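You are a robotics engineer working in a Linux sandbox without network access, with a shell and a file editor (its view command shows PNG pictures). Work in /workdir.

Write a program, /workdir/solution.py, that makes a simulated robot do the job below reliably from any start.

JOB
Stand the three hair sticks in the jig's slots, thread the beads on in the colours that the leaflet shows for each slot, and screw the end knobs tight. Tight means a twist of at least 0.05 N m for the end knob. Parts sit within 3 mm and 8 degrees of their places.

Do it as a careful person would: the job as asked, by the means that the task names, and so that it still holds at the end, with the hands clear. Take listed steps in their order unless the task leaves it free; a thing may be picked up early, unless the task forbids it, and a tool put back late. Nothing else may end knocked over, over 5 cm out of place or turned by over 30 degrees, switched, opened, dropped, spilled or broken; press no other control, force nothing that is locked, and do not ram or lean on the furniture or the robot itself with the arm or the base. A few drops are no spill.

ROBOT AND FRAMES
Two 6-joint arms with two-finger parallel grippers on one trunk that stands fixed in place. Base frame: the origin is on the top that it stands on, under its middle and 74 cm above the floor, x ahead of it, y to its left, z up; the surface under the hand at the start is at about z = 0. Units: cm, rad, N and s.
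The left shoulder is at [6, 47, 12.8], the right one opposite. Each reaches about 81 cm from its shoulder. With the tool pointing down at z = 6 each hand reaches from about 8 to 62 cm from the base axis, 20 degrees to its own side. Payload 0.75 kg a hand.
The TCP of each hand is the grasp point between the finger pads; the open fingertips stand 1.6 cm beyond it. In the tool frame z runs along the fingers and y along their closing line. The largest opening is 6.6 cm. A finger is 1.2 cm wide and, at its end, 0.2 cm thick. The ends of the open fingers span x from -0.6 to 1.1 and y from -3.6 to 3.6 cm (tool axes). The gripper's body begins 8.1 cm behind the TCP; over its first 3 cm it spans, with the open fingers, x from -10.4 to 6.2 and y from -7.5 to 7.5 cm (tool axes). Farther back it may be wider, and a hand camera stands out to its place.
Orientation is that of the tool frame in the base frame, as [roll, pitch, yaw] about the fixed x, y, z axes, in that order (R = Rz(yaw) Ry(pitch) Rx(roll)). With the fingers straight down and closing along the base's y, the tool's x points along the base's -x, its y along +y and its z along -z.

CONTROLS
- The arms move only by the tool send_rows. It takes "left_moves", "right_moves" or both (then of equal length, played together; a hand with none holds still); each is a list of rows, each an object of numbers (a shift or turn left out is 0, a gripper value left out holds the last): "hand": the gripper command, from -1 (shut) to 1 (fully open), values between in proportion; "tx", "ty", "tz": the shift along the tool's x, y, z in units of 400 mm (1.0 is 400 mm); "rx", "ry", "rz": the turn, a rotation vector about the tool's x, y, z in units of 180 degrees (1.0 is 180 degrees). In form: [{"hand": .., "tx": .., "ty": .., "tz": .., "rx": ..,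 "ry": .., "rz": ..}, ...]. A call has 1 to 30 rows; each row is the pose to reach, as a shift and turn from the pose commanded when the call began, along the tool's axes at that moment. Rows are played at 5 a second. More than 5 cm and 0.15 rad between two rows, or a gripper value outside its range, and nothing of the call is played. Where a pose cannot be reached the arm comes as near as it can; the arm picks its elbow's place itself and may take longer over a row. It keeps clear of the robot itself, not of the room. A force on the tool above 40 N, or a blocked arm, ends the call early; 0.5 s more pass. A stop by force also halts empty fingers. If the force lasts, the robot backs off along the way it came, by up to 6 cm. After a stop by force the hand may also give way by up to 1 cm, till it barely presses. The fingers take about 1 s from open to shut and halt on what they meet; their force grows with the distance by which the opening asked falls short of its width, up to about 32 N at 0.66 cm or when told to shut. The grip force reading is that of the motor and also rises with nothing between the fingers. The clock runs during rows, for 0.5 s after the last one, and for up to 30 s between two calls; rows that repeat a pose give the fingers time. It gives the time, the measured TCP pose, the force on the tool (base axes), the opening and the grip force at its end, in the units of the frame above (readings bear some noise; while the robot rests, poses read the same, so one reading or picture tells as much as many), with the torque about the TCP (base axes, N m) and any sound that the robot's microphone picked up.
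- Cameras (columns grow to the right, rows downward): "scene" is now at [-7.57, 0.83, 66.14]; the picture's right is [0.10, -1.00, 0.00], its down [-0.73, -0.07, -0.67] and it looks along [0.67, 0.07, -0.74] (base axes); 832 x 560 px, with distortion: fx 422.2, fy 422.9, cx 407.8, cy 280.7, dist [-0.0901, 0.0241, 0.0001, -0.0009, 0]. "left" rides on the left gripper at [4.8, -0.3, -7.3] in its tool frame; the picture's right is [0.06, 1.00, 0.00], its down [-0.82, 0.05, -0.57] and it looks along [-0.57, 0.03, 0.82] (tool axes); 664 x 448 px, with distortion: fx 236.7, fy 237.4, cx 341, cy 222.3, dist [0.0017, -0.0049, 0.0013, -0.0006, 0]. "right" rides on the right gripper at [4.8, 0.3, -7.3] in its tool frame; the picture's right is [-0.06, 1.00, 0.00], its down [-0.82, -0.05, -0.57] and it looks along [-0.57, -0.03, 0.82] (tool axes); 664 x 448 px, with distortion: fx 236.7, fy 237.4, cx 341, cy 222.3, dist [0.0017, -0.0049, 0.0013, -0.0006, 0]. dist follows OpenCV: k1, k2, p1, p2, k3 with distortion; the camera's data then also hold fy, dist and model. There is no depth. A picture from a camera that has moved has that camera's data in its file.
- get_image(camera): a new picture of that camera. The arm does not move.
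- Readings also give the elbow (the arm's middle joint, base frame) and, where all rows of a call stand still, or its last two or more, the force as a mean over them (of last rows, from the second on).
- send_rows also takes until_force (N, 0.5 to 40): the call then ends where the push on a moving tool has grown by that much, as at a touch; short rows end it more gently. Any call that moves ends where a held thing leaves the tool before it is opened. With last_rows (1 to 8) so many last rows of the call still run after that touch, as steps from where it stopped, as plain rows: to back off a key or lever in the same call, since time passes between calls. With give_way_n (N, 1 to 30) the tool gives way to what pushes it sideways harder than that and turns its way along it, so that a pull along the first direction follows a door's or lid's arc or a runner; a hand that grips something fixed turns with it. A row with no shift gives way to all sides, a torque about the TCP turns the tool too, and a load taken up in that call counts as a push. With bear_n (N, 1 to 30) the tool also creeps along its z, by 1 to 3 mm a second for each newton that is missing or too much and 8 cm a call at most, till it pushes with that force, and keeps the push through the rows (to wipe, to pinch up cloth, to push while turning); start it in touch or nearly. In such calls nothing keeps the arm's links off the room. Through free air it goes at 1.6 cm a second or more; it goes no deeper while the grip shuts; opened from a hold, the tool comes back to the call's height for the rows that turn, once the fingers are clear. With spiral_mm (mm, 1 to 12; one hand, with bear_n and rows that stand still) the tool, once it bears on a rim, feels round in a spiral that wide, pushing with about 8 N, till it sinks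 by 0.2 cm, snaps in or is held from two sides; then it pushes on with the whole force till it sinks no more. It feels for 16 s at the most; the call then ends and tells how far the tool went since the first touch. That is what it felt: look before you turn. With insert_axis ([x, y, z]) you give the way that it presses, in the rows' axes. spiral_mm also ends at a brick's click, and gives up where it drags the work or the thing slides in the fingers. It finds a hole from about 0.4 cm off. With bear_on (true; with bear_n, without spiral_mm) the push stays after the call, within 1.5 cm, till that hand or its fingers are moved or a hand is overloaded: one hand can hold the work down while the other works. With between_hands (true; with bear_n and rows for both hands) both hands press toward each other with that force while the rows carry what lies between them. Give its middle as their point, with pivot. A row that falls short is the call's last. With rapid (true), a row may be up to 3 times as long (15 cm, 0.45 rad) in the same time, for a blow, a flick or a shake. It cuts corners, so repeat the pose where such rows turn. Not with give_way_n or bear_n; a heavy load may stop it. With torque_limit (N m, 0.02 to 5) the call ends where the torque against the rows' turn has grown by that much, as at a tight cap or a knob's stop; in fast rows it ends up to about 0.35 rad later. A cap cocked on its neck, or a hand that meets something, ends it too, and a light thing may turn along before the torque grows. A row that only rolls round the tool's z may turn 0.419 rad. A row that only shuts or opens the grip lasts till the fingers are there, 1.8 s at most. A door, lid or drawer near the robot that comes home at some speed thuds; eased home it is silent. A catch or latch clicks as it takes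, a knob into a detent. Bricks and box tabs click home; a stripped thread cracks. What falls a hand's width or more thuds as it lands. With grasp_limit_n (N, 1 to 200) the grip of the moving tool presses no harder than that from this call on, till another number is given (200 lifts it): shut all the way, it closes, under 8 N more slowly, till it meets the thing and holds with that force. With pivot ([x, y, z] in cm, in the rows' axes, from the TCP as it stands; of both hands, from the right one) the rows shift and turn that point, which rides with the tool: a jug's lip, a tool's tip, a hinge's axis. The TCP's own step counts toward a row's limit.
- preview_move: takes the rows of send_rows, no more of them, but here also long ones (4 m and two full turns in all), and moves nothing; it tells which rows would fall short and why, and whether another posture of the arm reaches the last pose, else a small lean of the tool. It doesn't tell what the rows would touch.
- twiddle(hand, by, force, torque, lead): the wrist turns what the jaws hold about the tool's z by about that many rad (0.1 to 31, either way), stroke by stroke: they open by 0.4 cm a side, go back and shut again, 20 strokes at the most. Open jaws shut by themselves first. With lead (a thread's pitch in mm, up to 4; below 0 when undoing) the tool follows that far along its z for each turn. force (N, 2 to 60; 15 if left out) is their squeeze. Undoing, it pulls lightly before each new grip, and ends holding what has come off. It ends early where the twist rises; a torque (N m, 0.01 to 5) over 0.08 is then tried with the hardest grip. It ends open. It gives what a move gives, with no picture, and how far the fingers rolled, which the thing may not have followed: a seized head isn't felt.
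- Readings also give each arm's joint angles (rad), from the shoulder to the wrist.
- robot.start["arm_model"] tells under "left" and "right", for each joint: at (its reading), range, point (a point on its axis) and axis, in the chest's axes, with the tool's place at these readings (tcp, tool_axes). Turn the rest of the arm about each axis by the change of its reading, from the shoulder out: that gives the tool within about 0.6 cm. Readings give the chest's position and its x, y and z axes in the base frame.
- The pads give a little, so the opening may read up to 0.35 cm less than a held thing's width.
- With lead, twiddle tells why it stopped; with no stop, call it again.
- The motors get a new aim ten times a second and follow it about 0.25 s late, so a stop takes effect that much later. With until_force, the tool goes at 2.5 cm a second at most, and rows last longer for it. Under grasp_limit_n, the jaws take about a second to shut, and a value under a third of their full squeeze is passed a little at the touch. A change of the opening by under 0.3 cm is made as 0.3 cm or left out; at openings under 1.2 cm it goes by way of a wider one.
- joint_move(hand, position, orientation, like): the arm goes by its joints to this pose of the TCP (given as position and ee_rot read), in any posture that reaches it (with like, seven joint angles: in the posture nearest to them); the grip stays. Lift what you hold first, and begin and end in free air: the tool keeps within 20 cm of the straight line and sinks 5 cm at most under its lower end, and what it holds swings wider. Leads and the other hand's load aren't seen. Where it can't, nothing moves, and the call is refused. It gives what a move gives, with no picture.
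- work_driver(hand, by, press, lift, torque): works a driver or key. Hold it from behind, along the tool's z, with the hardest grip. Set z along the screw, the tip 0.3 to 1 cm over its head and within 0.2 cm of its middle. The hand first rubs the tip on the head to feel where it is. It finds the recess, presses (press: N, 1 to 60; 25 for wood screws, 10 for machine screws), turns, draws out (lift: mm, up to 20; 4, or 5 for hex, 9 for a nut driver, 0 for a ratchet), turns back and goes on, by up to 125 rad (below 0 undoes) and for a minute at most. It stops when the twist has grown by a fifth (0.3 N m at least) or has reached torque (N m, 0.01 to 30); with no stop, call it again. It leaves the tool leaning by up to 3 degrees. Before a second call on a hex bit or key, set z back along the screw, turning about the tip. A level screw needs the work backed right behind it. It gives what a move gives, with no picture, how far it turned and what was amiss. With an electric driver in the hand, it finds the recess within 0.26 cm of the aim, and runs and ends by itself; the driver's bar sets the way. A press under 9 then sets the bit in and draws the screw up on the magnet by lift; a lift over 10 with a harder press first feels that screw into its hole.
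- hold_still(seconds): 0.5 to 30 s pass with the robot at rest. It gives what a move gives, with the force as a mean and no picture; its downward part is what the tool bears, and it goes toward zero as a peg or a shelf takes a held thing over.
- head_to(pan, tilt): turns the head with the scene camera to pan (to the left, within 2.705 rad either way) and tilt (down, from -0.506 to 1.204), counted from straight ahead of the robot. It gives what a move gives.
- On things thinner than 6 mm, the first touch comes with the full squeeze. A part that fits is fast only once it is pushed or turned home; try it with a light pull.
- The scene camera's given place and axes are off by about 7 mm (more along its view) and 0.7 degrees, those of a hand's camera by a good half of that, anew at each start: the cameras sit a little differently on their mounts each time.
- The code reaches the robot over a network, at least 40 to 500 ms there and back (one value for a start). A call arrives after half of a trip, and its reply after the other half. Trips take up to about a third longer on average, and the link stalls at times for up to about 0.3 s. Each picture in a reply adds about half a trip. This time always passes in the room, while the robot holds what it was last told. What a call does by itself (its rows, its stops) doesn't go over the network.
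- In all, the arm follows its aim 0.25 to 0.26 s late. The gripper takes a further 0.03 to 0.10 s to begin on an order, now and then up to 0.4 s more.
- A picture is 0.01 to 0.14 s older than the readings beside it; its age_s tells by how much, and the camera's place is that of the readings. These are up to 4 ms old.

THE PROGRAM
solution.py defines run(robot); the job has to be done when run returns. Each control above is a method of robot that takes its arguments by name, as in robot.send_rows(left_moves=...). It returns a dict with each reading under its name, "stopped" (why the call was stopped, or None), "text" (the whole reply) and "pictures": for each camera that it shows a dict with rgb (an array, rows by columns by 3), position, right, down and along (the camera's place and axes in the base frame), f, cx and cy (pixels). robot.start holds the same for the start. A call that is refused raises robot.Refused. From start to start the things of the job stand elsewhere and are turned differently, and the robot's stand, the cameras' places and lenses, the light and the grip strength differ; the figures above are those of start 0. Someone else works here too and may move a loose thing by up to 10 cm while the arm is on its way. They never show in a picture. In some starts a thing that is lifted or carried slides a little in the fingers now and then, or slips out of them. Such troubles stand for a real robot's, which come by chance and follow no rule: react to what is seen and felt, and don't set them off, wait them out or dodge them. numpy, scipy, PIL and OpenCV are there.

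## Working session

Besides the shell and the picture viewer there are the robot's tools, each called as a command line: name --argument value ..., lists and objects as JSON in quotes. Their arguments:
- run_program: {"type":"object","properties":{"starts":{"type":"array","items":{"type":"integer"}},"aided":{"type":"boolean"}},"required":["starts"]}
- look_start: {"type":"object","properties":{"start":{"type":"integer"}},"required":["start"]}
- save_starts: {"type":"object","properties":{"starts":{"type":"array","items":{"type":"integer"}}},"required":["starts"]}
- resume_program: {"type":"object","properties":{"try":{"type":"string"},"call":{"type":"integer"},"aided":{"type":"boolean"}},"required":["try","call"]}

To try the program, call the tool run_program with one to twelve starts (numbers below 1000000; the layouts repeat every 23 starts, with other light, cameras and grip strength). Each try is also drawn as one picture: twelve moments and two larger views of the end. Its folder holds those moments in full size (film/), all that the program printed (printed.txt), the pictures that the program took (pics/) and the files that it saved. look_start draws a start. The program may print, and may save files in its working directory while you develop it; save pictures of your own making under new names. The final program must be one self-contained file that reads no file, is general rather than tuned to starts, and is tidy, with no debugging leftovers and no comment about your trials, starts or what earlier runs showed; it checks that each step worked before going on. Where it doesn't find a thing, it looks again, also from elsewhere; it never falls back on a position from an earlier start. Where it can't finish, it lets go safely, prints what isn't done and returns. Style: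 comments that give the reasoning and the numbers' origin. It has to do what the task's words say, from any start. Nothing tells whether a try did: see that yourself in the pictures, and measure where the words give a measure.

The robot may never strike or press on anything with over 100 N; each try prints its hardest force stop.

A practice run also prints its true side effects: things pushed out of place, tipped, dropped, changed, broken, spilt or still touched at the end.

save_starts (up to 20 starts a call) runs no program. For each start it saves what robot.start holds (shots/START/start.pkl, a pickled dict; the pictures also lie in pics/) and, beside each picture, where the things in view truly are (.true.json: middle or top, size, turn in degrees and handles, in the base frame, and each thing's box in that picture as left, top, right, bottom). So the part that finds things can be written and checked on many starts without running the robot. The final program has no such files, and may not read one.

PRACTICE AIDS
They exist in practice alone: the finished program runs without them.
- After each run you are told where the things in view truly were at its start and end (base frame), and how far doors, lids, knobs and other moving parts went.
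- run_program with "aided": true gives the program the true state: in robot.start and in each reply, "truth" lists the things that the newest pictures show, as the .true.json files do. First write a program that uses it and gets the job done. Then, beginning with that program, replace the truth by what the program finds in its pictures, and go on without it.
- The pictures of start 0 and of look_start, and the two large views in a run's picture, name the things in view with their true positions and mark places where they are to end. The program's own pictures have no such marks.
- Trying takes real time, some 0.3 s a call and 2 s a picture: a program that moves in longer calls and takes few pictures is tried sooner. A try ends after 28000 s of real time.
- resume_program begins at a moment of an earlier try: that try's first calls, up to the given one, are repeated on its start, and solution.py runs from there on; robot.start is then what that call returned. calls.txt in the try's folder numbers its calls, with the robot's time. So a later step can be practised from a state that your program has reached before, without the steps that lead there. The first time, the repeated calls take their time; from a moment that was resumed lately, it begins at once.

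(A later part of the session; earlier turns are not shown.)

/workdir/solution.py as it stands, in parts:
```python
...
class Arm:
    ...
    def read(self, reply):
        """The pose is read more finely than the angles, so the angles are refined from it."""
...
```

```bash
cd /workdir && python dev/build.py && awk 'length>120' solution.py; python -m pyflakes solution.py 2>/dev/null; python -c "import ast;ast.parse(open('solution.py').read())"; cp solution.py hist/built_d.py; rm -rf hist/src_d; cp -r src hist/src_d; diff hist/built_c.py hist/built_d.py
```

```text
unused attrs set()
unused consts ['INTER_LINEAR', 'MORPH_CLOSE', 'BORDER_REPLICATE', 'MORPH_BLACKHAT']
2451 lines; long: []
993,994c993,994
<     def route(self, arm, goal, opening, load=(), without=(), margin=1.5):
<         """Up, across and down to the readings goal, no higher than needed. None if there is no way."""
---
>     def route(self, arm, start, goal, opening, load=(), without=(), margin=1.5):
>         """Up, across and down between two sets of readings, no higher than needed. None if there is no way."""
997a998,999
>         if start is None or goal is None:
>             return None
999c1001
<         best, (up_margin, down_margin) = (0.4, None), np.clip([gap([arm.q]) - 0.2, gap([goal]) - 0.2], 0.05, margin)
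---
>         best, (up_margin, down_margin) = (0.4, None), np.clip([gap([start]) - 0.2, gap([goal]) - 0.2], 0.05, margin)
1001c1003
<             up, down = self.lift(arm, arm.q, height), self.lift(arm, goal, height)[::-1]
---
>             up, down = self.lift(arm, start, height), self.lift(arm, goal, height)[::-1]
1004c1006
<             if min(arm.tool(q)[2, 3] for q in across[::3]) < min(5, arm.tool()[2, 3], arm.tool(goal)[2, 3]) - 0.5:
---
>             if min(arm.tool(q)[2, 3] for q in across[::3]) < min(5, arm.tool(start)[2, 3], arm.tool(goal)[2, 3]) - 0.5:
1072a1075,1079
>     @staticmethod
>     def parking_place(arm):
>         """High beside its shoulder an arm hides nothing from the head."""
>         return pointing_down(arm.shoulder * [1, 1, 0] + ((14, 4, 30) if arm.side == "left" else (18, 12, 28)))
> 
1073a1081
>         """Where there is no way, a hemmed-in hand first steps out; else it goes round by its parking place."""
1077c1085
<         path = None if q is None else self.room.route(arm, q, *hand, margin)
---
>         path = self.room.route(arm, arm.q, q, *hand, margin)
1080c1088,1092
<             path = None if q is None else self.room.route(arm, q, *hand, margin)
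---
>             path = self.room.route(arm, arm.q, q, *hand, margin)
>         if path is None:
>             via = arm.solve(self.parking_place(arm))
>             there, onward = (self.room.route(arm, *ends, *hand, margin) for ends in ((arm.q, via), (via, q)))
>             path = there and onward and there + onward
1086d1097
<         """High beside its shoulder an arm hides nothing from the head."""
1088,1089c1099
<             offset = (14, 4, 30) if arm is self.left else (18, 12, 28)
<             self.drive(arm, pointing_down(arm.shoulder * [1, 1, 0] + offset))
---
>             self.drive(arm, self.parking_place(arm))
1406a1417,1419
>         across, widths = select(widths > 0.2, across, widths)       # it is 0.3 thick; less means it was off the mat
>         if len(widths) < 8:
>             raise Trouble("the blade was not seen before the mat")
1414,1421c1427,1438
<         """Fits the brass work in the hand. The stick may have slid along the fingers since last seen."""
<         fits = []
<         for slide in (0, -0.7, 0.6, -1.4):
<             start = moved(self.held, slide * UP)
<             fits.append(Fit(solid_edges(BRASS_WORK, COLLAR_RIM, 3, True), [(view, self.arm.mount) for view in views],
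<                             start, [0.2, 0.1, 0.25, 0.06, 0.04, 0], (28, 10, 4, 2, 1.5), brass_inside,
<                             start @ pose(position=(0, 0, COLLAR))))
<             if fits[-1].support > 0.65:
---
>         """Fits the brass work in the hand. Since last seen the stick may have slid and swung between the pads.
> 
>         At its true pose 0.7 to 0.9 of the outline lies on edges; the pin's sides alone give up to 0.65."""
>         def fit_from(start):
>             return Fit(solid_edges(BRASS_WORK, COLLAR_RIM, 3, True), [(view, self.arm.mount) for view in views],
>                        start, [0.2, 0.1, 0.25, 0.06, 0.05, 0], (28, 10, 4, 2, 1.5), brass_inside,
>                        start @ pose(position=(0, 0, COLLAR)))
> 
>         collar, fits = pose(position=apply(self.held, (0, 0, COLLAR))), []
>         for angle, slide in itertools.product((0, 0.2, -0.2, 0.4, -0.4, 0.6, -0.6), (0, -0.7, 0.6, -1.4)):
>             fits.append(fit_from(collar @ nudge([0, 0, slide, 0, angle, 0]) @ inverse(collar) @ self.held))
>             if fits[-1].support > 0.7:
1422a1440,1442
>         fits.sort(key=lambda fit: -fit.support)
>         if len(fits) > 1:                   # a fit is held back towards a start that was far off
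>             fits += [fit_from(fit.frame) for fit in fits[:3]]
1427a1448,1453
>     def has_shifted(self):
>         """The brass work tells the collar's place to 0.1, but the point's only to 0.4."""
>         ends = [(0, 0, COLLAR), (0, 0, 0)]
>         shifts = norm(apply(self.fit_held([self.bench.look(self.arm)]), ends) - apply(self.held, ends))
>         return shifts[0] > 0.25 or shifts[1] > 0.9
> 
1434a1461
>         bench.load = stick_line(self.held)
1439c1466
<         The soft arm lags its command when the point lands beside the slot."""
---
>         The soft arm lags its command when the point lands beside the slot, unless the stick gives way instead."""
1452a1480,1481
>             if aside and self.has_shifted():
>                 break
1623c1652
<         """Lays the stick on free ground, turned so that a final grasp fits."""
---
>         """Lays the stick on free ground, if possible turned so that a final grasp fits."""
1626,1627c1655,1656
<         for spot, yaw in itertools.product(bench.free_spots(arm, 2.5), np.radians(range(0, 360, 30))):
<             tool = pointing_down(np.r_[spot, 0], yaw, tilt)
---
>         for final, spot, yaw in itertools.product((True, False), bench.free_spots(arm, 2.5), range(0, 360, 30)):
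>             tool = pointing_down(np.r_[spot, 0], np.radians(yaw), tilt)
1632c1661
<                     and self.plan(tool @ held, True)):
---
>                     and self.plan(tool @ held, final)):
2399c2428
<     def finish(self):
---
>     def let_go(self):
2406a2436,2438
> 
>     def clear_hands(self):
>         self.draw_back()
2413c2445
<     for stage in (job.work, job.finish):
---
>     for stage in (job.work, job.let_go, job.clear_hands):
```

run_program --starts '[149,150,151,152,153,154,155,156,157,158,159,160]'

```text
start 149: the program ran to its end; ended at 1600 s after 1007 calls; force stops 0; side effects: none; picture: runs/057_start149/film.png
truly, at the start (base frame, cm): hair stick middle [27.4, 44.1, 8.6], turned -86.0 degrees; green bead middle [41.3, 34.3, 0.6], turned -24.0 degrees; white bead middle [30.3, 25.3, 0.6], turned 138.0 degrees; pink bead middle [25.9, 1.6, 0.6], turned 107.0 degrees; white bead middle [44.4, 30.6, 0.6], turned 99.0 degrees; hair stick middle [31.7, 42.8, 8.6], turned -151.0 degrees; blue bead middle [46.0, 13.2, 0.6], turned -71.0 degrees; yellow bead middle [23.4, -9.5, 0.6], turned 81.0 degrees; blue bead middle [20.6, 12.8, 0.6], turned 174.0 degrees; white bead middle [51.9, -7.7, 0.6], turned -173.0 degrees; hair stick middle [36.3, 41.1, 8.6], turned -41.0 degrees; pink bead middle [24.1, 20.3, 0.6], turned -46.0 degrees; green bead middle [22.9, 24.3, 0.6], turned -123.0 degrees; yellow bead middle [43.1, 48.4, 0.6], turned 161.0 degrees; pink bead middle [49.8, 26.1, 0.6], turned 166.0 degrees; end knob middle [44.2, 3.4, 0.7], turned 111.0 degrees
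truly, at the end (base frame, cm): hair stick middle [38.0, 11.2, 9.0], turned -89.0 degrees; green bead middle [38.0, 22.7, 12.0], turned 0.0 degrees; white bead middle [37.9, 22.8, 15.6], turned 165.0 degrees; pink bead middle [37.9, 22.7, 14.4], turned 165.0 degrees; white bead middle [38.0, 22.8, 13.2], turned 126.0 degrees; hair stick middle [38.0, 17.0, 9.0], turned -89.0 degrees; blue bead middle [38.1, 17.0, 12.0], turned -32.0 degrees; yellow bead middle [38.1, 17.0, 13.2], turned -180.0 degrees; blue bead middle [38.0, 17.1, 14.4], turned -111.0 degrees; white bead middle [38.1, 17.1, 15.6], turned -45.0 degrees; hair stick middle [38.0, 22.8, 9.0], turned -90.0 degrees; pink bead middle [38.1, 11.3, 15.6], turned 6.0 degrees; green bead middle [38.1, 11.3, 13.2], turned -91.0 degrees; yellow bead middle [38.1, 11.3, 14.4], turned 157.0 degrees; pink bead middle [38.1, 11.3, 12.0], turned 4.0 degrees; end knob middle [38.1, 11.3, 16.9], turned 73.0 degrees
While trying to thread bead 4 in slot 1: the white part is no longer in place.
The job is done.

start 150: the program ran to its end; ended at 1944 s after 1017 calls; force stops 0; side effects: none; picture: runs/057_start150/film.png
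truly, at the start (base frame, cm): hair stick middle [19.1, 45.6, 8.6], turned -83.0 degrees; green bead middle [43.9, 23.2, 0.6], turned 142.0 degrees; white bead middle [21.5, 27.6, 0.6], turned 59.0 degrees; pink bead middle [39.8, 3.7, 0.6], turned 159.0 degrees; white bead middle [16.1, 26.7, 0.6], turned 32.0 degrees; hair stick middle [24.1, 44.3, 8.6], turned -98.0 degrees; blue bead middle [21.6, 18.4, 0.6], turned 178.0 degrees; yellow bead middle [34.9, -6.7, 0.6], turned -168.0 degrees; blue bead middle [23.6, 35.5, 0.6], turned -161.0 degrees; white bead middle [21.1, -3.2, 0.6], turned 78.0 degrees; hair stick middle [28.2, 43.2, 8.6], turned -38.0 degrees; pink bead middle [16.0, 13.2, 0.6], turned -36.0 degrees; green bead middle [30.1, 29.9, 0.6], turned -56.0 degrees; yellow bead middle [44.7, 16.9, 0.6], turned 78.0 degrees; pink bead middle [28.3, 33.8, 0.6], turned -117.0 degrees; end knob middle [41.6, 8.3, 0.7], turned -74.0 degrees
truly, at the end (base frame, cm): hair stick middle [33.0, 11.2, 9.0], turned -91.0 degrees; green bead middle [32.9, 22.8, 12.0], turned -93.0 degrees; white bead middle [32.9, 22.8, 15.6], turned 85.0 degrees; pink bead middle [33.0, 11.3, 12.0], turned -159.0 degrees; white bead middle [33.1, 17.0, 15.6], turned 69.0 degrees; hair stick middle [33.0, 17.0, 9.0], turned -90.0 degrees; blue bead middle [33.1, 17.0, 14.4], turned -126.0 degrees; yellow bead middle [32.9, 11.3, 14.4], turned -10.0 degrees; blue bead middle [33.0, 17.0, 12.0], turned -124.0 degrees; white bead middle [33.0, 22.8, 13.2], turned 143.0 degrees; hair stick middle [32.9, 22.8, 9.0], turned -91.0 degrees; pink bead middle [33.0, 11.3, 15.6], turned 34.0 degrees; green bead middle [33.0, 11.3, 13.2], turned 176.0 degrees; yellow bead middle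 [33.0, 17.0, 13.2], turned -76.0 degrees; pink bead middle [32.9, 22.8, 14.4], turned -94.0 degrees; end knob middle [32.9, 22.8, 16.9], turned -42.0 degrees
While trying to thread bead 2 in slot 1: stopped in row 7 (left hand): the held thing left the tool.
The job is done.

start 151: the program ran to its end; ended at 1779 s after 1028 calls; force stops 0; side effects: none; picture: runs/057_start151/film.png
truly, at the start (base frame, cm): hair stick middle [31.4, 31.4, 8.6], turned -37.0 degrees; green bead middle [32.4, -0.2, 0.6], turned 39.0 degrees; white bead middle [31.4, 11.3, 0.6], turned 73.0 degrees; pink bead middle [46.9, -6.0, 0.6], turned -15.0 degrees; white bead middle [46.2, 27.6, 0.6], turned 127.0 degrees; hair stick middle [35.3, 33.9, 8.6], turned -102.0 degrees; blue bead middle [24.5, 37.9, 0.6], turned 63.0 degrees; yellow bead middle [34.4, -7.2, 0.6], turned 132.0 degrees; blue bead middle [26.8, 17.8, 0.6], turned 178.0 degrees; white bead middle [53.7, -10.0, 0.6], turned 91.0 degrees; hair stick middle [39.6, 36.2, 8.6], turned 8.0 degrees; pink bead middle [47.4, 32.9, 0.6], turned 162.0 degrees; green bead middle [17.3, 22.5, 0.6], turned -136.0 degrees; yellow bead middle [48.0, 18.0, 0.6], turned -79.0 degrees; pink bead middle [24.6, 23.4, 0.6], turned -150.0 degrees; end knob middle [40.3, 1.1, 0.7], turned -97.0 degrees
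truly, at the end (base frame, cm): hair stick middle [38.0, 11.2, 9.0], turned -93.0 degrees; green bead middle [38.0, 22.8, 12.0], turned 87.0 degrees; white bead middle [38.1, 22.7, 15.6], turned -148.0 degrees; pink bead middle [38.0, 11.2, 15.6], turned 69.0 degrees; white bead middle [38.1, 22.8, 13.2], turned 68.0 degrees; hair stick middle [37.9, 17.1, 9.0], turned -92.0 degrees; blue bead middle [37.9, 17.1, 14.4], turned 55.0 degrees; yellow bead middle [38.0, 11.2, 14.4], turned 29.0 degrees; blue bead middle [37.9, 17.1, 12.0], turned -119.0 degrees; white bead middle [37.9, 17.0, 15.6], turned 148.0 degrees; hair stick middle [38.0, 22.8, 9.0], turned -90.0 degrees; pink bead middle [37.9, 11.2, 12.0], turned -126.0 degrees; green bead middle [38.0, 11.2, 13.2], turned -94.0 degrees; yellow bead middle [37.9, 17.1, 13.2], turned 8.0 degrees; pink bead middle [38.1, 22.8, 14.4], turned -120.0 degrees; end knob middle [37.9, 17.1, 16.9], turned -50.0 degrees
While trying to thread bead 2 in slot 3: the bead did not slide down the pin.
The job is done.

start 152: the program ran to its end; ended at 1425 s after 934 calls; force stops 0; side effects: none; picture: runs/057_start152/film.png
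truly, at the start (base frame, cm): hair stick middle [29.5, 32.3, 8.6], turned -62.0 degrees; green bead middle [23.5, 27.4, 0.6], turned -21.0 degrees; white bead middle [25.2, 20.2, 0.6], turned 82.0 degrees; pink bead middle [22.5, 4.7, 0.6], turned 163.0 degrees; white bead middle [23.0, 31.2, 0.6], turned 165.0 degrees; hair stick middle [34.1, 32.9, 8.6], turned -127.0 degrees; blue bead middle [44.3, 19.7, 0.6], turned 100.0 degrees; yellow bead middle [42.5, -5.8, 0.6], turned 150.0 degrees; blue bead middle [41.3, 15.5, 0.6], turned 147.0 degrees; white bead middle [37.3, -5.7, 0.6], turned 3.0 degrees; hair stick middle [39.0, 33.2, 8.6], turned -17.0 degrees; pink bead middle [16.5, 17.5, 0.6], turned -24.0 degrees; green bead middle [36.1, 3.8, 0.6], turned -61.0 degrees; yellow bead middle [42.0, 10.9, 0.6], turned 95.0 degrees; pink bead middle [22.8, 11.2, 0.6], turned -29.0 degrees; end knob middle [40.5, 7.6, 0.7], turned -72.0 degrees
truly, at the end (base frame, cm): hair stick middle [33.0, 11.2, 9.0], turned -92.0 degrees; green bead middle [32.9, 11.2, 13.2], turned 68.0 degrees; white bead middle [33.1, 22.8, 13.2], turned -73.0 degrees; pink bead middle [33.1, 22.7, 14.4], turned -164.0 degrees; white bead middle [33.0, 22.7, 15.6], turned 153.0 degrees; hair stick middle [33.0, 17.0, 9.0], turned -91.0 degrees; blue bead middle [33.0, 17.0, 14.4], turned 178.0 degrees; yellow bead middle [32.9, 11.2, 14.4], turned -110.0 degrees; blue bead middle [33.0, 17.0, 12.0], turned 119.0 degrees; white bead middle [33.0, 17.0, 15.6], turned 142.0 degrees; hair stick middle [33.0, 22.8, 9.0], turned -92.0 degrees; pink bead middle [32.9, 11.2, 15.6], turned -17.0 degrees; green bead middle [33.1, 22.7, 12.0], turned 0.0 degrees; yellow bead middle [33.0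, 17.0, 13.2], turned 61.0 degrees; pink bead middle [32.9, 11.2, 12.0], turned 28.0 degrees; end knob middle [33.0, 17.0, 16.9], turned -98.0 degrees
While trying to thread bead 4 in slot 1: the white part is no longer in place.
The job is done.

start 153: the program ran to its end; ended at 1706 s after 1021 calls; force stops 0; side effects: none; picture: runs/057_start153/film.png
truly, at the start (base frame, cm): hair stick middle [26.9, 41.0, 8.6], turned -83.0 degrees; green bead middle [21.9, 1.1, 0.6], turned -32.0 degrees; white bead middle [23.1, 24.2, 0.6], turned 134.0 degrees; pink bead middle [32.9, -5.6, 0.6], turned 115.0 degrees; white bead middle [18.2, 28.4, 0.6], turned -40.0 degrees; hair stick middle [31.4, 39.9, 8.6], turned -148.0 degrees; blue bead middle [36.8, 31.7, 0.6], turned 119.0 degrees; yellow bead middle [49.3, -9.2, 0.6], turned 171.0 degrees; blue bead middle [23.1, 10.7, 0.6], turned -168.0 degrees; white bead middle [52.6, -5.0, 0.6], turned 98.0 degrees; hair stick middle [36.1, 38.5, 8.6], turned -38.0 degrees; pink bead middle [42.0, 3.7, 0.6], turned -37.0 degrees; green bead middle [17.5, 7.4, 0.6], turned 180.0 degrees; yellow bead middle [44.2, 48.4, 0.6], turned -52.0 degrees; pink bead middle [23.1, 31.6, 0.6], turned -163.0 degrees; end knob middle [38.3, 4.0, 0.7], turned -100.0 degrees
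truly, at the end (base frame, cm): hair stick middle [33.0, 11.2, 9.0], turned -89.0 degrees; green bead middle [33.0, 11.3, 13.2], turned 4.0 degrees; white bead middle [33.0, 22.9, 13.2], turned -136.0 degrees; pink bead middle [32.9, 22.9, 14.4], turned -151.0 degrees; white bead middle [32.9, 22.9, 15.6], turned 18.0 degrees; hair stick middle [33.0, 17.0, 9.0], turned -90.0 degrees; blue bead middle [33.0, 17.0, 12.0], turned -172.0 degrees; yellow bead middle [33.0, 17.0, 13.2], turned -156.0 degrees; blue bead middle [33.0, 17.0, 14.4], turned -11.0 degrees; white bead middle [33.0, 17.0, 15.6], turned -76.0 degrees; hair stick middle [33.0, 22.9, 9.0], turned -91.0 degrees; pink bead middle [33.0, 11.3, 12.0], turned 12.0 degrees; green bead middle [33.0, 22.9, 12.0], turned -91.0 degrees; yellow bead middle [33.1, 11.3, 14.4], turned -64.0 degrees; pink bead middle [33.0, 11.3, 15.6], turned -105.0 degrees; end knob middle [33.0, 22.9, 16.9], turned -49.0 degrees
While trying to thread bead 1 in slot 2: the part was not made out in the hand.
The job is done.

start 154: the program ran to its end; ended at 2037 s after 1065 calls; force stops 0; side effects: none; picture: runs/057_start154/film.png
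truly, at the start (base frame, cm): hair stick middle [28.0, 44.2, 8.6], turned -61.0 degrees; green bead middle [26.1, 14.4, 0.6], turned 19.0 degrees; white bead middle [18.8, 9.2, 0.6], turned -143.0 degrees; pink bead middle [46.1, 9.7, 0.6], turned -93.0 degrees; white bead middle [24.0, 26.8, 0.6], turned -69.0 degrees; hair stick middle [32.5, 44.9, 8.6], turned -126.0 degrees; blue bead middle [41.0, 8.0, 0.6], turned 165.0 degrees; yellow bead middle [43.8, -8.8, 0.6], turned 42.0 degrees; blue bead middle [18.2, 34.8, 0.6], turned 179.0 degrees; white bead middle [23.3, 3.3, 0.6], turned 168.0 degrees; hair stick middle [37.4, 45.3, 8.6], turned -16.0 degrees; pink bead middle [45.3, 21.0, 0.6], turned 130.0 degrees; green bead middle [18.3, 16.3, 0.6], turned 165.0 degrees; yellow bead middle [23.0, 18.5, 0.6], turned 35.0 degrees; pink bead middle [35.4, 32.0, 0.6], turned -91.0 degrees; end knob middle [42.5, 15.7, 0.7], turned -63.0 degrees
truly, at the end (base frame, cm): hair stick middle [33.0, 11.2, 9.0], turned -90.0 degrees; green bead middle [33.1, 22.8, 12.0], turned -180.0 degrees; white bead middle [33.0, 16.8, 15.6], turned -77.0 degrees; pink bead middle [33.1, 11.2, 14.4], turned -137.0 degrees; white bead middle [33.1, 22.8, 13.2], turned 10.0 degrees; hair stick middle [33.0, 16.9, 9.0], turned -93.0 degrees; blue bead middle [33.0, 16.8, 14.4], turned 173.0 degrees; yellow bead middle [33.0, 16.8, 13.2], turned 119.0 degrees; blue bead middle [33.0, 16.8, 12.0], turned 177.0 degrees; white bead middle [33.0, 22.7, 15.6], turned -118.0 degrees; hair stick middle [33.0, 22.8, 9.0], turned -90.0 degrees; pink bead middle [-6.9, 39.0, 0.8], turned -55.0 degrees; green bead middle [33.1, 11.2, 12.0], turned 46.0 degrees; yellow bead middle [33.1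, 11.2, 13.2], turned -34.0 degrees; pink bead middle [33.1, 22.7, 14.4], turned -40.0 degrees; end knob middle [33.0, 11.2, 16.9], turned -19.0 degrees
While trying to screw the knob tight in slot 2: stopped in row 13 (left hand): the held thing left the tool.
The job is done.

start 155: the program ran to its end; ended at 1446 s after 903 calls; force stops 0; side effects: none; picture: runs/057_start155/film.png
truly, at the start (base frame, cm): hair stick middle [35.1, 41.1, 8.6], turned -82.0 degrees; green bead middle [10.5, 14.4, 0.6], turned -159.0 degrees; white bead middle [23.4, 50.0, 0.6], turned 163.0 degrees; pink bead middle [37.8, 4.5, 0.6], turned 125.0 degrees; white bead middle [20.9, 39.7, 0.6], turned -170.0 degrees; hair stick middle [39.6, 40.2, 8.6], turned -147.0 degrees; blue bead middle [23.4, 16.9, 0.6], turned -40.0 degrees; yellow bead middle [23.7, -2.1, 0.6], turned 4.0 degrees; blue bead middle [43.2, 13.0, 0.6], turned -22.0 degrees; white bead middle [43.3, 1.4, 0.6], turned -8.0 degrees; hair stick middle [44.3, 38.8, 8.6], turned -37.0 degrees; pink bead middle [20.8, 24.7, 0.6], turned -103.0 degrees; green bead middle [22.0, 43.8, 0.6], turned -91.0 degrees; yellow bead middle [40.1, 31.3, 0.6], turned 79.0 degrees; pink bead middle [15.4, 28.0, 0.6], turned 161.0 degrees; end knob middle [34.6, 10.2, 0.7], turned -88.0 degrees
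truly, at the end (base frame, cm): hair stick middle [33.0, 16.2, 9.0], turned -91.0 degrees; green bead middle [33.1, 16.2, 13.2], turned -85.0 degrees; white bead middle [33.1, 22.0, 15.6], turned 111.0 degrees; pink bead middle [33.1, 16.3, 12.0], turned 173.0 degrees; white bead middle [33.0, 27.8, 13.2], turned 170.0 degrees; hair stick middle [33.0, 22.0, 9.0], turned -93.0 degrees; blue bead middle [33.1, 22.0, 14.4], turned -8.0 degrees; yellow bead middle [33.1, 16.3, 14.4], turned 85.0 degrees; blue bead middle [33.0, 22.0, 12.0], turned -5.0 degrees; white bead middle [33.1, 27.8, 15.6], turned -21.0 degrees; hair stick middle [33.0, 27.8, 9.0], turned -90.0 degrees; pink bead middle [33.1, 27.8, 14.4], turned -42.0 degrees; green bead middle [33.1, 27.7, 12.0], turned -2.0 degrees; yellow bead middle [33.1, 22.0, 13.2], turned 90.0 degrees; pink bead middle [33.1, 16.2, 15.6], turned -166.0 degrees; end knob middle [33.1, 27.8, 16.9], turned -55.0 degrees
The job is done.

start 156: the program ran to its end; ended at 1047 s after 613 calls; force stops 0; side effects: none; picture: runs/057_start156/film.png
truly, at the start (base frame, cm): hair stick middle [19.6, 37.6, 8.6], turned -91.0 degrees; green bead middle [44.1, 23.9, 0.6], turned -9.0 degrees; white bead middle [19.0, 14.7, 0.6], turned -136.0 degrees; pink bead middle [22.4, 2.1, 0.6], turned 109.0 degrees; white bead middle [35.3, 2.4, 0.6], turned 34.0 degrees; hair stick middle [23.8, 35.9, 8.6], turned -156.0 degrees; blue bead middle [17.0, 9.4, 0.6], turned 157.0 degrees; yellow bead middle [21.3, -3.5, 0.6], turned -116.0 degrees; blue bead middle [40.6, 29.0, 0.6], turned 135.0 degrees; white bead middle [43.0, -9.4, 0.6], turned 8.0 degrees; hair stick middle [28.3, 33.8, 8.6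], turned -46.0 degrees; pink bead middle [34.9, 36.2, 0.6], turned -171.0 degrees; green bead middle [25.3, 24.8, 0.6], turned 156.0 degrees; yellow bead middle [25.5, 49.4, 0.6], turned -166.0 degrees; pink bead middle [26.2, 13.4, 0.6], turned -8.0 degrees; end knob middle [45.8, 13.8, 0.7], turned -94.0 degrees
truly, at the end (base frame, cm): hair stick middle [33.1, 11.2, 9.0], turned -90.0 degrees; green bead middle [33.0, 22.6, 12.0], turned 92.0 degrees; white bead middle [33.0, 22.6, 13.2], turned -77.0 degrees; pink bead middle [32.9, 22.6, 14.4], turned -174.0 degrees; white bead middle [33.0, 22.6, 15.6], turned 96.0 degrees; hair stick middle [33.0, 17.0, 9.0], turned -91.0 degrees; blue bead middle [33.0, 17.1, 14.4], turned -120.0 degrees; yellow bead middle [33.0, 17.0, 13.2], turned -40.0 degrees; blue bead middle [33.0, 17.0, 12.0], turned 120.0 degrees; white bead middle [43.0, -9.4, 0.6], turned 8.0 degrees; hair stick middle [33.0, 22.7, 9.0], turned -91.0 degrees; pink bead middle [33.2, 11.3, 12.0], turned -154.0 degrees; green bead middle [33.2, 11.2, 13.2], turned 0.0 degrees; yellow bead middle [33.3, 11.2, 14.4], turned -167.0 degrees; pink bead middle [26.2, 13.4, 0.6], turned -8.0 degrees; end knob middle [45.8, 13.8, 0.7], turned -94.0 degrees
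Gave up: no white part could be taken.
Not done: thread bead 4 in slot 2; thread bead 4 in slot 3; screw the knob tight in slot 1; screw the knob tight in slot 2; screw the knob tight in slot 3; set the sticks upright in their slots

start 157: the program ran to its end; ended at 1838 s after 979 calls; force stops 0; side effects: none; picture: runs/057_start157/film.png
truly, at the start (base frame, cm): hair stick middle [33.4, 38.0, 8.6], turned -68.0 degrees; green bead middle [15.5, 22.4, 0.6], turned -134.0 degrees; white bead middle [17.6, 37.4, 0.6], turned 118.0 degrees; pink bead middle [36.5, -9.2, 0.6], turned -111.0 degrees; white bead middle [26.2, 0.4, 0.6], turned 99.0 degrees; hair stick middle [38.0, 38.2, 8.6], turned -133.0 degrees; blue bead middle [26.8, 36.0, 0.6], turned -91.0 degrees; yellow bead middle [27.2, -6.2, 0.6], turned 1.0 degrees; blue bead middle [45.5, 4.1, 0.6], turned 95.0 degrees; white bead middle [11.9, -3.5, 0.6], turned -29.0 degrees; hair stick middle [42.9, 38.0, 8.6], turned -23.0 degrees; pink bead middle [25.4, 24.1, 0.6], turned -151.0 degrees; green bead middle [18.2, 5.9, 0.6], turned 163.0 degrees; yellow bead middle [28.6, 31.8, 0.6], turned 13.0 degrees; pink bead middle [13.7, 16.0, 0.6], turned 93.0 degrees; end knob middle [33.0, -2.8, 0.7], turned -83.0 degrees
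truly, at the end (base frame, cm): hair stick middle [33.0, 11.2, 9.0], turned -91.0 degrees; green bead middle [33.1, 11.2, 13.2], turned -91.0 degrees; white bead middle [33.1, 22.7, 15.6], turned 105.0 degrees; pink bead middle [33.1, 22.7, 14.4], turned 34.0 degrees; white bead middle [33.1, 22.7, 13.2], turned 159.0 degrees; hair stick middle [33.0, 17.0, 9.0], turned -89.0 degrees; blue bead middle [33.0, 17.0, 12.0], turned -119.0 degrees; yellow bead middle [33.0, 17.1, 13.2], turned 149.0 degrees; blue bead middle [33.0, 17.0, 14.4], turned -63.0 degrees; white bead middle [33.0, 17.0, 15.6], turned 8.0 degrees; hair stick middle [33.1, 22.8, 9.0], turned -91.0 degrees; pink bead middle [33.0, 11.2, 12.0], turned -3.0 degrees; green bead middle [33.1, 22.8, 12.0], turned -89.0 degrees; yellow bead middle [33.1, 11.2, 14.4], turned -29.0 degrees; pink bead middle [33.1, 11.2, 15.6], turned 163.0 degrees; end knob middle [33.0, 17.0, 16.9], turned -34.0 degrees
The job is done.

start 158: the program ran to its end; ended at 1816 s after 948 calls; force stops 0; side effects: none; picture: runs/057_start158/film.png
truly, at the start (base frame, cm): hair stick middle [29.3, 39.4, 8.6], turned -61.0 degrees; green bead middle [14.2, 3.4, 0.6], turned 154.0 degrees; white bead middle [48.8, 46.5, 0.6], turned -150.0 degrees; pink bead middle [38.8, -2.7, 0.6], turned 149.0 degrees; white bead middle [17.7, 17.9, 0.6], turned 145.0 degrees; hair stick middle [33.8, 40.1, 8.6], turned -126.0 degrees; blue bead middle [43.5, 18.0, 0.6], turned 159.0 degrees; yellow bead middle [32.2, -3.3, 0.6], turned 53.0 degrees; blue bead middle [45.8, 25.0, 0.6], turned -75.0 degrees; white bead middle [54.2, -9.3, 0.6], turned 103.0 degrees; hair stick middle [38.7, 40.5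, 8.6], turned -16.0 degrees; pink bead middle [39.6, 34.0, 0.6], turned -107.0 degrees; green bead middle [23.4, 25.0, 0.6], turned 16.0 degrees; yellow bead middle [16.8, 29.1, 0.6], turned 116.0 degrees; pink bead middle [44.7, 12.3, 0.6], turned 167.0 degrees; end knob middle [32.4, 2.4, 0.7], turned -54.0 degrees
truly, at the end (base frame, cm): hair stick middle [33.0, 11.2, 9.0], turned -92.0 degrees; green bead middle [33.0, 11.1, 13.2], turned 178.0 degrees; white bead middle [33.2, 16.9, 15.6], turned -151.0 degrees; pink bead middle [33.0, 11.1, 15.6], turned -107.0 degrees; white bead middle [33.2, 22.8, 13.2], turned -145.0 degrees; hair stick middle [33.1, 16.9, 9.0], turned -88.0 degrees; blue bead middle [33.1, 16.9, 14.4], turned -119.0 degrees; yellow bead middle [33.1, 16.9, 13.2], turned 114.0 degrees; blue bead middle [33.1, 16.9, 12.0], turned 120.0 degrees; white bead middle [33.2, 22.8, 15.6], turned -99.0 degrees; hair stick middle [33.1, 22.8, 9.0], turned -91.0 degrees; pink bead middle [33.2, 22.8, 14.4], turned -98.0 degrees; green bead middle [33.2, 22.8, 12.0], turned 178.0 degrees; yellow bead middle [33.0, 11.1, 14.4], turned 170.0 degrees; pink bead middle [33.0, 11.1, 12.0], turned -105.0 degrees; end knob middle [33.2, 22.8, 16.9], turned -10.0 degrees
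The job is done.

start 159: the program ran to its end; ended at 1443 s after 942 calls; force stops 0; side effects: none; picture: runs/057_start159/film.png
truly, at the start (base frame, cm): hair stick middle [35.4, 42.8, 8.6], turned -49.0 degrees; green bead middle [18.8, -0.7, 0.6], turned -62.0 degrees; white bead middle [34.8, 30.6, 0.6], turned -21.0 degrees; pink bead middle [43.3, 5.5, 0.6], turned -3.0 degrees; white bead middle [24.1, 2.8, 0.6], turned -178.0 degrees; hair stick middle [39.7, 44.4, 8.6], turned -114.0 degrees; blue bead middle [24.0, 9.0, 0.6], turned -148.0 degrees; yellow bead middle [17.7, -5.7, 0.6], turned -11.0 degrees; blue bead middle [40.9, 9.1, 0.6], turned -63.0 degrees; white bead middle [43.5, 1.6, 0.6], turned -176.0 degrees; hair stick middle [44.4, 45.9, 8.6], turned -4.0 degrees; pink bead middle [28.7, 41.3, 0.6], turned 55.0 degrees; green bead middle [21.1, 19.0, 0.6], turned -78.0 degrees; yellow bead middle [20.5, 28.7, 0.6], turned 173.0 degrees; pink bead middle [13.4, 17.5, 0.6], turned -100.0 degrees; end knob middle [27.6, 1.1, 0.7], turned -76.0 degrees
truly, at the end (base frame, cm): hair stick middle [33.0, 11.2, 9.0], turned -90.0 degrees; green bead middle [33.0, 11.2, 13.2], turned 33.0 degrees; white bead middle [33.1, 17.0, 15.6], turned -71.0 degrees; pink bead middle [33.1, 11.2, 12.0], turned 127.0 degrees; white bead middle [32.9, 22.8, 15.6], turned -142.0 degrees; hair stick middle [33.1, 17.0, 9.0], turned -91.0 degrees; blue bead middle [33.1, 17.0, 14.4], turned -129.0 degrees; yellow bead middle [33.1, 11.2, 14.4], turned 45.0 degrees; blue bead middle [33.1, 16.9, 12.0], turned -4.0 degrees; white bead middle [32.9, 22.9, 13.2], turned 130.0 degrees; hair stick middle [33.0, 22.8, 9.0],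 turned -90.0 degrees; pink bead middle [32.9, 22.9, 14.4], turned 38.0 degrees; green bead middle [33.0, 22.8, 12.0], turned 88.0 degrees; yellow bead middle [33.1, 16.9, 13.2], turned -129.0 degrees; pink bead middle [33.1, 11.2, 15.6], turned -47.0 degrees; end knob middle [33.0, 11.2, 16.9], turned -22.0 degrees
While trying to thread bead 1 in slot 1: the bead did not slide down the pin.
The job is done.

start 160: the program ran to its end; ended at 1784 s after 921 calls; force stops 0; side effects: none; picture: runs/057_start160/film.png
truly, at the start (base frame, cm): hair stick middle [28.8, 36.0, 8.6], turned -63.0 degrees; green bead middle [11.3, 18.3, 0.6], turned 142.0 degrees; white bead middle [21.8, 29.0, 0.6], turned -41.0 degrees; pink bead middle [28.2, 3.1, 0.6], turned 138.0 degrees; white bead middle [6.4, 34.2, 0.6], turned 37.0 degrees; hair stick middle [33.3, 36.5, 8.6], turned -128.0 degrees; blue bead middle [45.6, 11.9, 0.6], turned -137.0 degrees; yellow bead middle [20.4, -2.5, 0.6], turned -113.0 degrees; blue bead middle [44.2, 33.0, 0.6], turned -160.0 degrees; white bead middle [41.7, -5.3, 0.6], turned -70.0 degrees; hair stick middle [38.2, 36.9, 8.6], turned -18.0 degrees; pink bead middle [7.1, 19.2, 0.6], turned -35.0 degrees; green bead middle [25.5, 25.1, 0.6], turned -11.0 degrees; yellow bead middle [10.8, 26.1, 0.6], turned 44.0 degrees; pink bead middle [16.5, 8.3, 0.6], turned 24.0 degrees; end knob middle [43.2, 22.3, 0.7], turned -178.0 degrees
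truly, at the end (base frame, cm): hair stick middle [33.0, 11.2, 9.0], turned -93.0 degrees; green bead middle [33.0, 11.1, 13.2], turned 175.0 degrees; white bead middle [33.0, 22.8, 13.2], turned 19.0 degrees; pink bead middle [33.0, 11.1, 15.6], turned -154.0 degrees; white bead middle [33.2, 17.0, 15.6], turned 114.0 degrees; hair stick middle [33.1, 17.0, 9.0], turned -92.0 degrees; blue bead middle [33.2, 17.0, 14.4], turned 57.0 degrees; yellow bead middle [33.0, 11.1, 14.4], turned -42.0 degrees; blue bead middle [33.1, 17.0, 12.0], turned 60.0 degrees; white bead middle [33.0, 22.9, 15.6], turned 120.0 degrees; hair stick middle [33.0, 22.8, 9.0], turned -89.0 degrees; pink bead middle [33.0, 22.8, 14.4], turned 55.0 degrees; green bead middle [33.0, 22.9, 12.0], turned -179.0 degrees; yellow bead middle [33.2, 17.0, 13.2], turned 119.0 degrees; pink bead middle [33.0, 11.1, 12.0], turned 97.0 degrees; end knob middle [33.0, 22.8, 16.9], turned -125.0 degrees
The job is done.
```

```bash
cd /workdir && md5sum solution.py hist/built_d.py && cat dev/lib.py && head -30 runs/057_start154/calls.txt && ls runs/057_start154/pics | wc -l && ls runs/057_start154/pics | head
```

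```text
82625f6ed53d61cd5f2fd64254221f92  solution.py
82625f6ed53d61cd5f2fd64254221f92  hist/built_d.py
import sys,glob,pickle,json
for f in sorted(glob.glob('/workdir/src/s*.py')): exec(compile(open(f).read(),f,'exec'))
np.set_printoptions(precision=2, suppress=True, linewidth=170)
def draw(v,layers,s=3,box=None,gamma=1.,text=None):
    H,W=v.image.shape[:2]
    x0,y0,x1,y1=map(int,box if box is not None else (0,0,W,H))
    src=np.pad((255*np.clip(v.image/255,0,1)**gamma).astype(np.uint8),((200,200),(200,200),(0,0)))
    im=cv2.resize(src[y0+200:y1+200,x0+200:x1+200,::-1].copy(),None,fx=s,fy=s,interpolation=cv2.INTER_CUBIC)
    for U,c in zip(layers,[(0,255,0),(0,0,255),(255,0,255),(255,255,0)]):
        for u in np.reshape(U,(-1,2)):
            if np.all(np.abs(u)<5000): cv2.circle(im,(int((u[0]-x0+.5)*s),int((u[1]-y0+.5)*s)),1,c,-1)
    if text: cv2.putText(im,text,(2,12),0,.45,(0,255,255),1)
    return im
def sheet(ims,cols,path='/workdir/v/a.png'):
    h=max(i.shape[0] for i in ims); w=max(i.shape[1] for i in ims)
    ims=[np.pad(i,((0,h-i.shape[0]),(0,w-i.shape[1]),(0,0))) for i in ims]
    while len(ims)%cols: ims.append(np.zeros_like(ims[0]))
    cv2.imwrite(path,np.vstack([np.hstack(ims[k:k+cols]) for k in range(0,len(ims),cols)]))
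class Start:
    def __init__(s,start): s.start=start
def revive(d):
    v=View.__new__(View); v.__dict__.update(d); return v
def true_jig(J): return flat(33 if J[0,3]<35.5 else 38,17 if J[1,3]<19.5 else 22,0)
def fit_geometry(make,g,S,free,spreads,reaches=(3,2,1.5,1.5),gs=.1):
    """S: list of [view, frame_in_cam]; make(g)->(pieces,rims)"""
    g=np.array(g,float); g0=g.copy()
    def dist(cloud,v,F,px):
        p=v.project(cloud,F); h=p[cv2.convexHull(np.float32(p),returnPoints=False).ravel()]
        o=unit((np.roll(h,-1,0)-h)[:,::-1]*[1,-1]); return (px@o.T-(h*o).sum(1)).max(1)
    def clouds(g): p,r=make(g); return p+[x[0] for x in r]
    for reach in reaches:
        M=[]
        for v,F in S:
            P,uv,n=solid_edges(*make(g),held=True)(v,F); o,c,s=v.profiles(uv,n,reach); off,s=nearest_edges(o,s,reach)
            lab=np.argmin([np.abs(dist(c,v,F,uv)) for c in clouds(g)],0); M.append((uv+off[:,None]*n,lab,s/np.hypot(s,15)))
        def res(z):
            g1=g.copy(); g1[free]=z[:len(free)]; C=clouds(g1); o=[(g1-g0)/gs]
            for i,((v,F),(px,lab,w)) in enumerate(zip(S,M)):
                x=z[len(free)+6*i:][:6]; o.append(x/(np.array(spreads[i])+1e-4)*.3); d=np.zeros(len(px))
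                for k,c in enumerate(C):
                    if (lab==k).any(): d[lab==k]=dist(c,v,F@nudge(x),px[lab==k])
                o.append(d*w)
            return np.concatenate(o)
        s=least_squares(res,np.r_[g[free],np.zeros(6*len(S))],loss='cauchy',f_scale=reach/4,x_scale='jac',max_nfev=15,diff_step=None)
        g[free]=s.x[:len(free)]
        for i in range(len(S)): S[i][1]=S[i][1]@nudge(s.x[len(free)+6*i:][:6])
        print(g.round(3).tolist(),np.median(np.abs(s.fun)).round(2))
    return g
def pic(run,n,cam):
    p=json.load(open(f'/workdir/runs/{run}/pics/{n:03d}_{cam}.json')); p['rgb']=cv2.imread(f'/workdir/runs/{run}/pics/{n:03d}_{cam}.png')[...,::-1].copy(); return View(p)
1 0.3 s get_image
2 1.6 s joint_move
3 3.1 s send_rows
4 5.8 s send_rows
5 6.2 s get_image
6 7.5 s joint_move
7 9.4 s send_rows
8 12.1 s send_rows
9 13.6 s head_to
10 14.0 s get_image
11 19.3 s send_rows
12 19.7 s get_image
13 23.1 s send_rows
14 23.5 s get_image
15 26.9 s send_rows
16 27.3 s get_image
17 29.9 s send_rows
18 30.3 s get_image
19 33.3 s send_rows
20 33.7 s get_image
21 37.0 s send_rows
22 37.3 s get_image
23 40.6 s send_rows
24 41.0 s get_image
25 48.8 s send_rows
26 49.1 s get_image
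27 51.0 s send_rows
28 51.5 s get_image
29 56.0 s send_rows
30 56.4 s get_image
450
000_left.json
000_left.png
000_right.json
000_right.png
000_scene.json
000_scene.png
001_left.json
001_left.png
006_right.json
006_right.png
```

View /workdir/runs/057_start154/film.png

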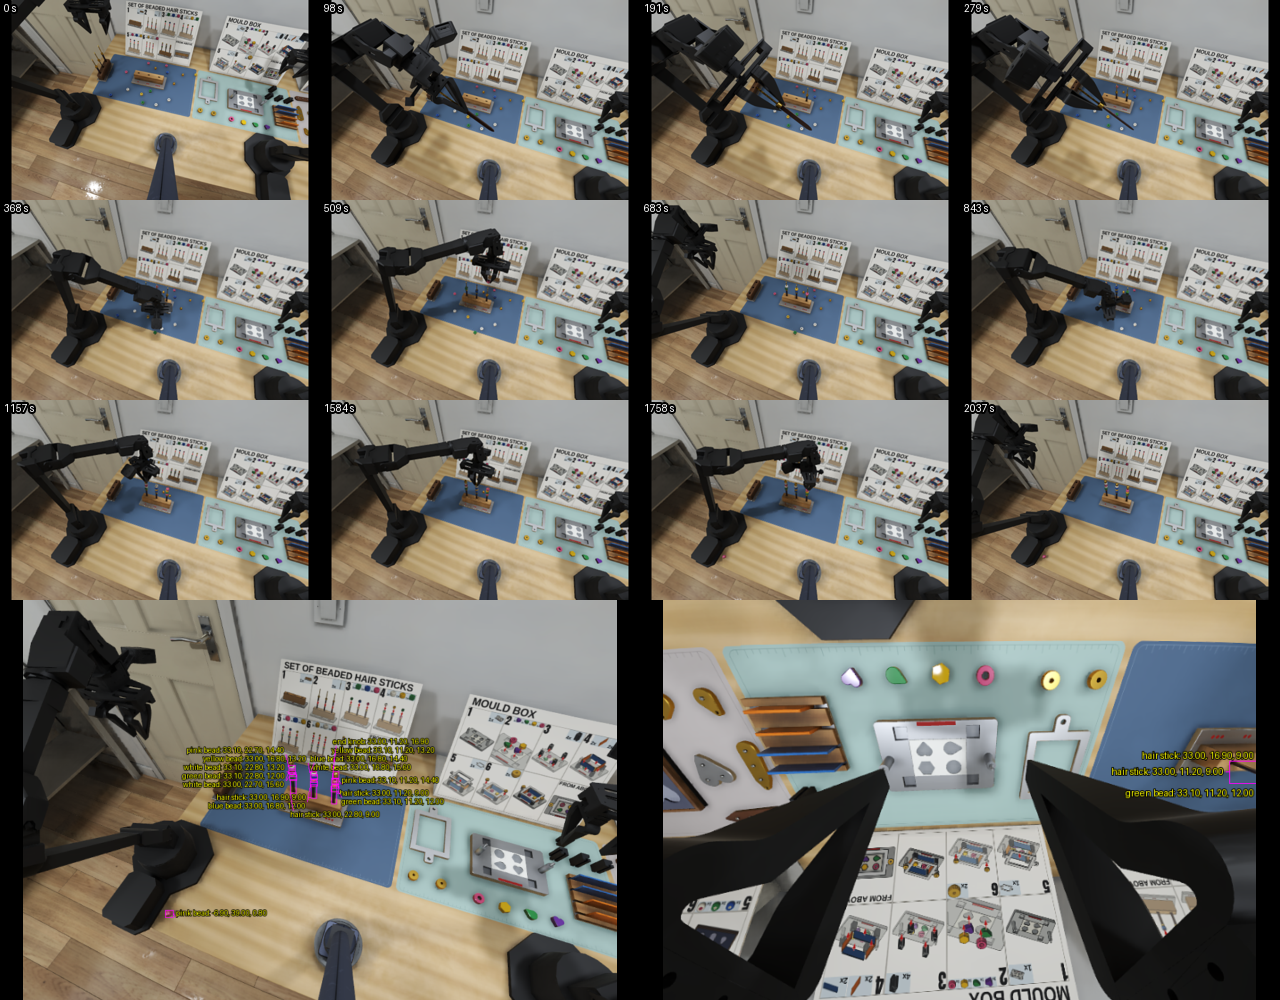

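```bash
cd /workdir && cat > dev/cs.py <<'EOF'
# contact sheet: run, t0, t1, [camera]
import sys,os,cv2,numpy as np
run,t0,t1=sys.argv[1],float(sys.argv[2]),float(sys.argv[3]); cams=sys.argv[4].split(',') if len(sys.argv)>4 else ['left']
ims=[]
for l in open(f'/workdir/runs/{run}/calls.txt'):
    w=l.split()
    if len(w)<4 or not t0<=float(w[1])<=t1: continue
    for c in cams:
        f=f'/workdir/runs/{run}/pics/{int(w[0]):03d}_{c}.png'
        if os.path.exists(f):
            im=cv2.resize(cv2.imread(f),(332,224),interpolation=cv2.INTER_AREA); cv2.putText(im,f'{w[0]} {w[1]}s',(2,14),0,.5,(0,255,255),1); ims.append(im)
ims=ims[:30]; cols=5
while len(ims)%cols: ims.append(np.zeros_like(ims[0]))
cv2.imwrite('/workdir/v/a.png',np.vstack([np.hstack(ims[k:k+cols]) for k in range(0,len(ims),cols)]))
EOF
python dev/cs.py 057_start154 470 620
```

```text
(no output)
```

View /workdir/v/a.png

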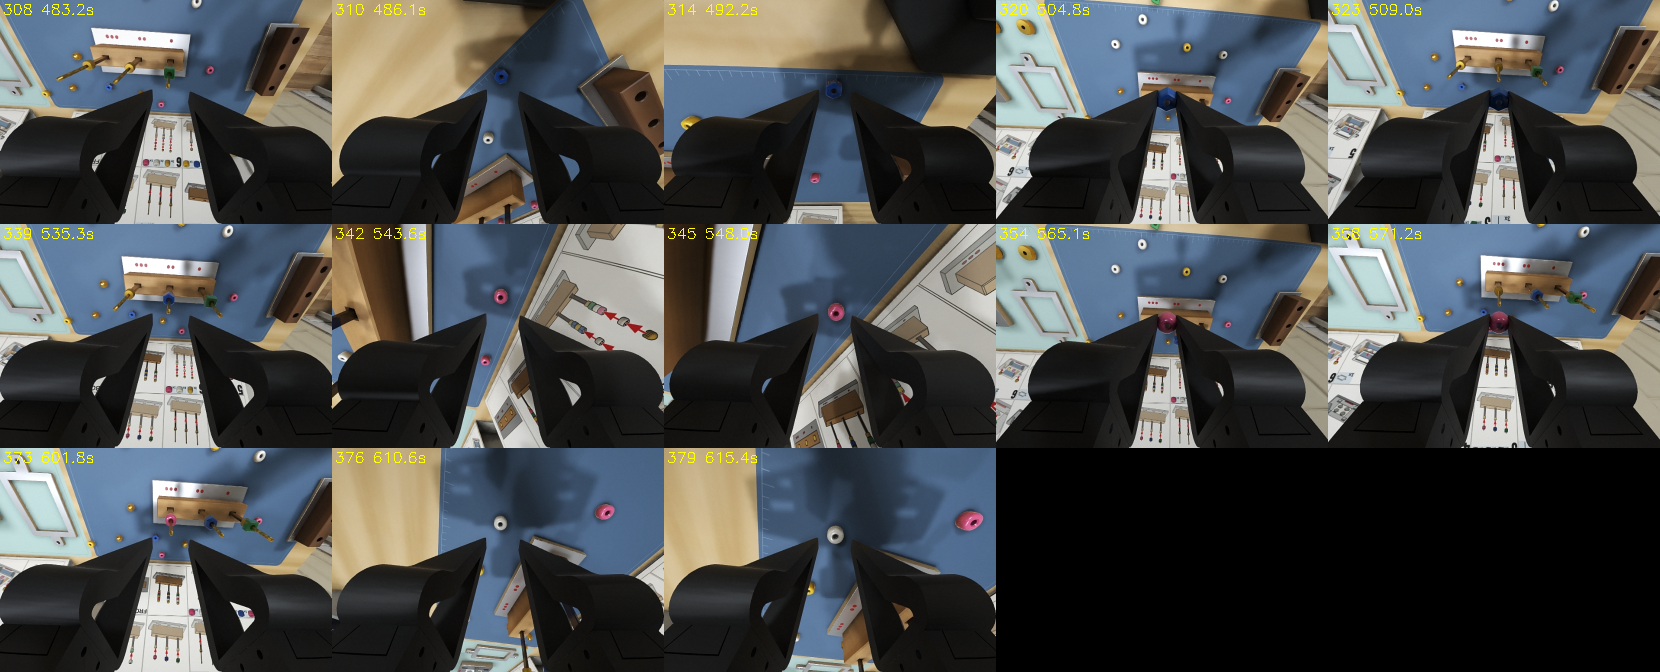

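```bash
cd /workdir && python dev/cs.py 057_start154 600 900 left,scene
```

```text
(no output)
```

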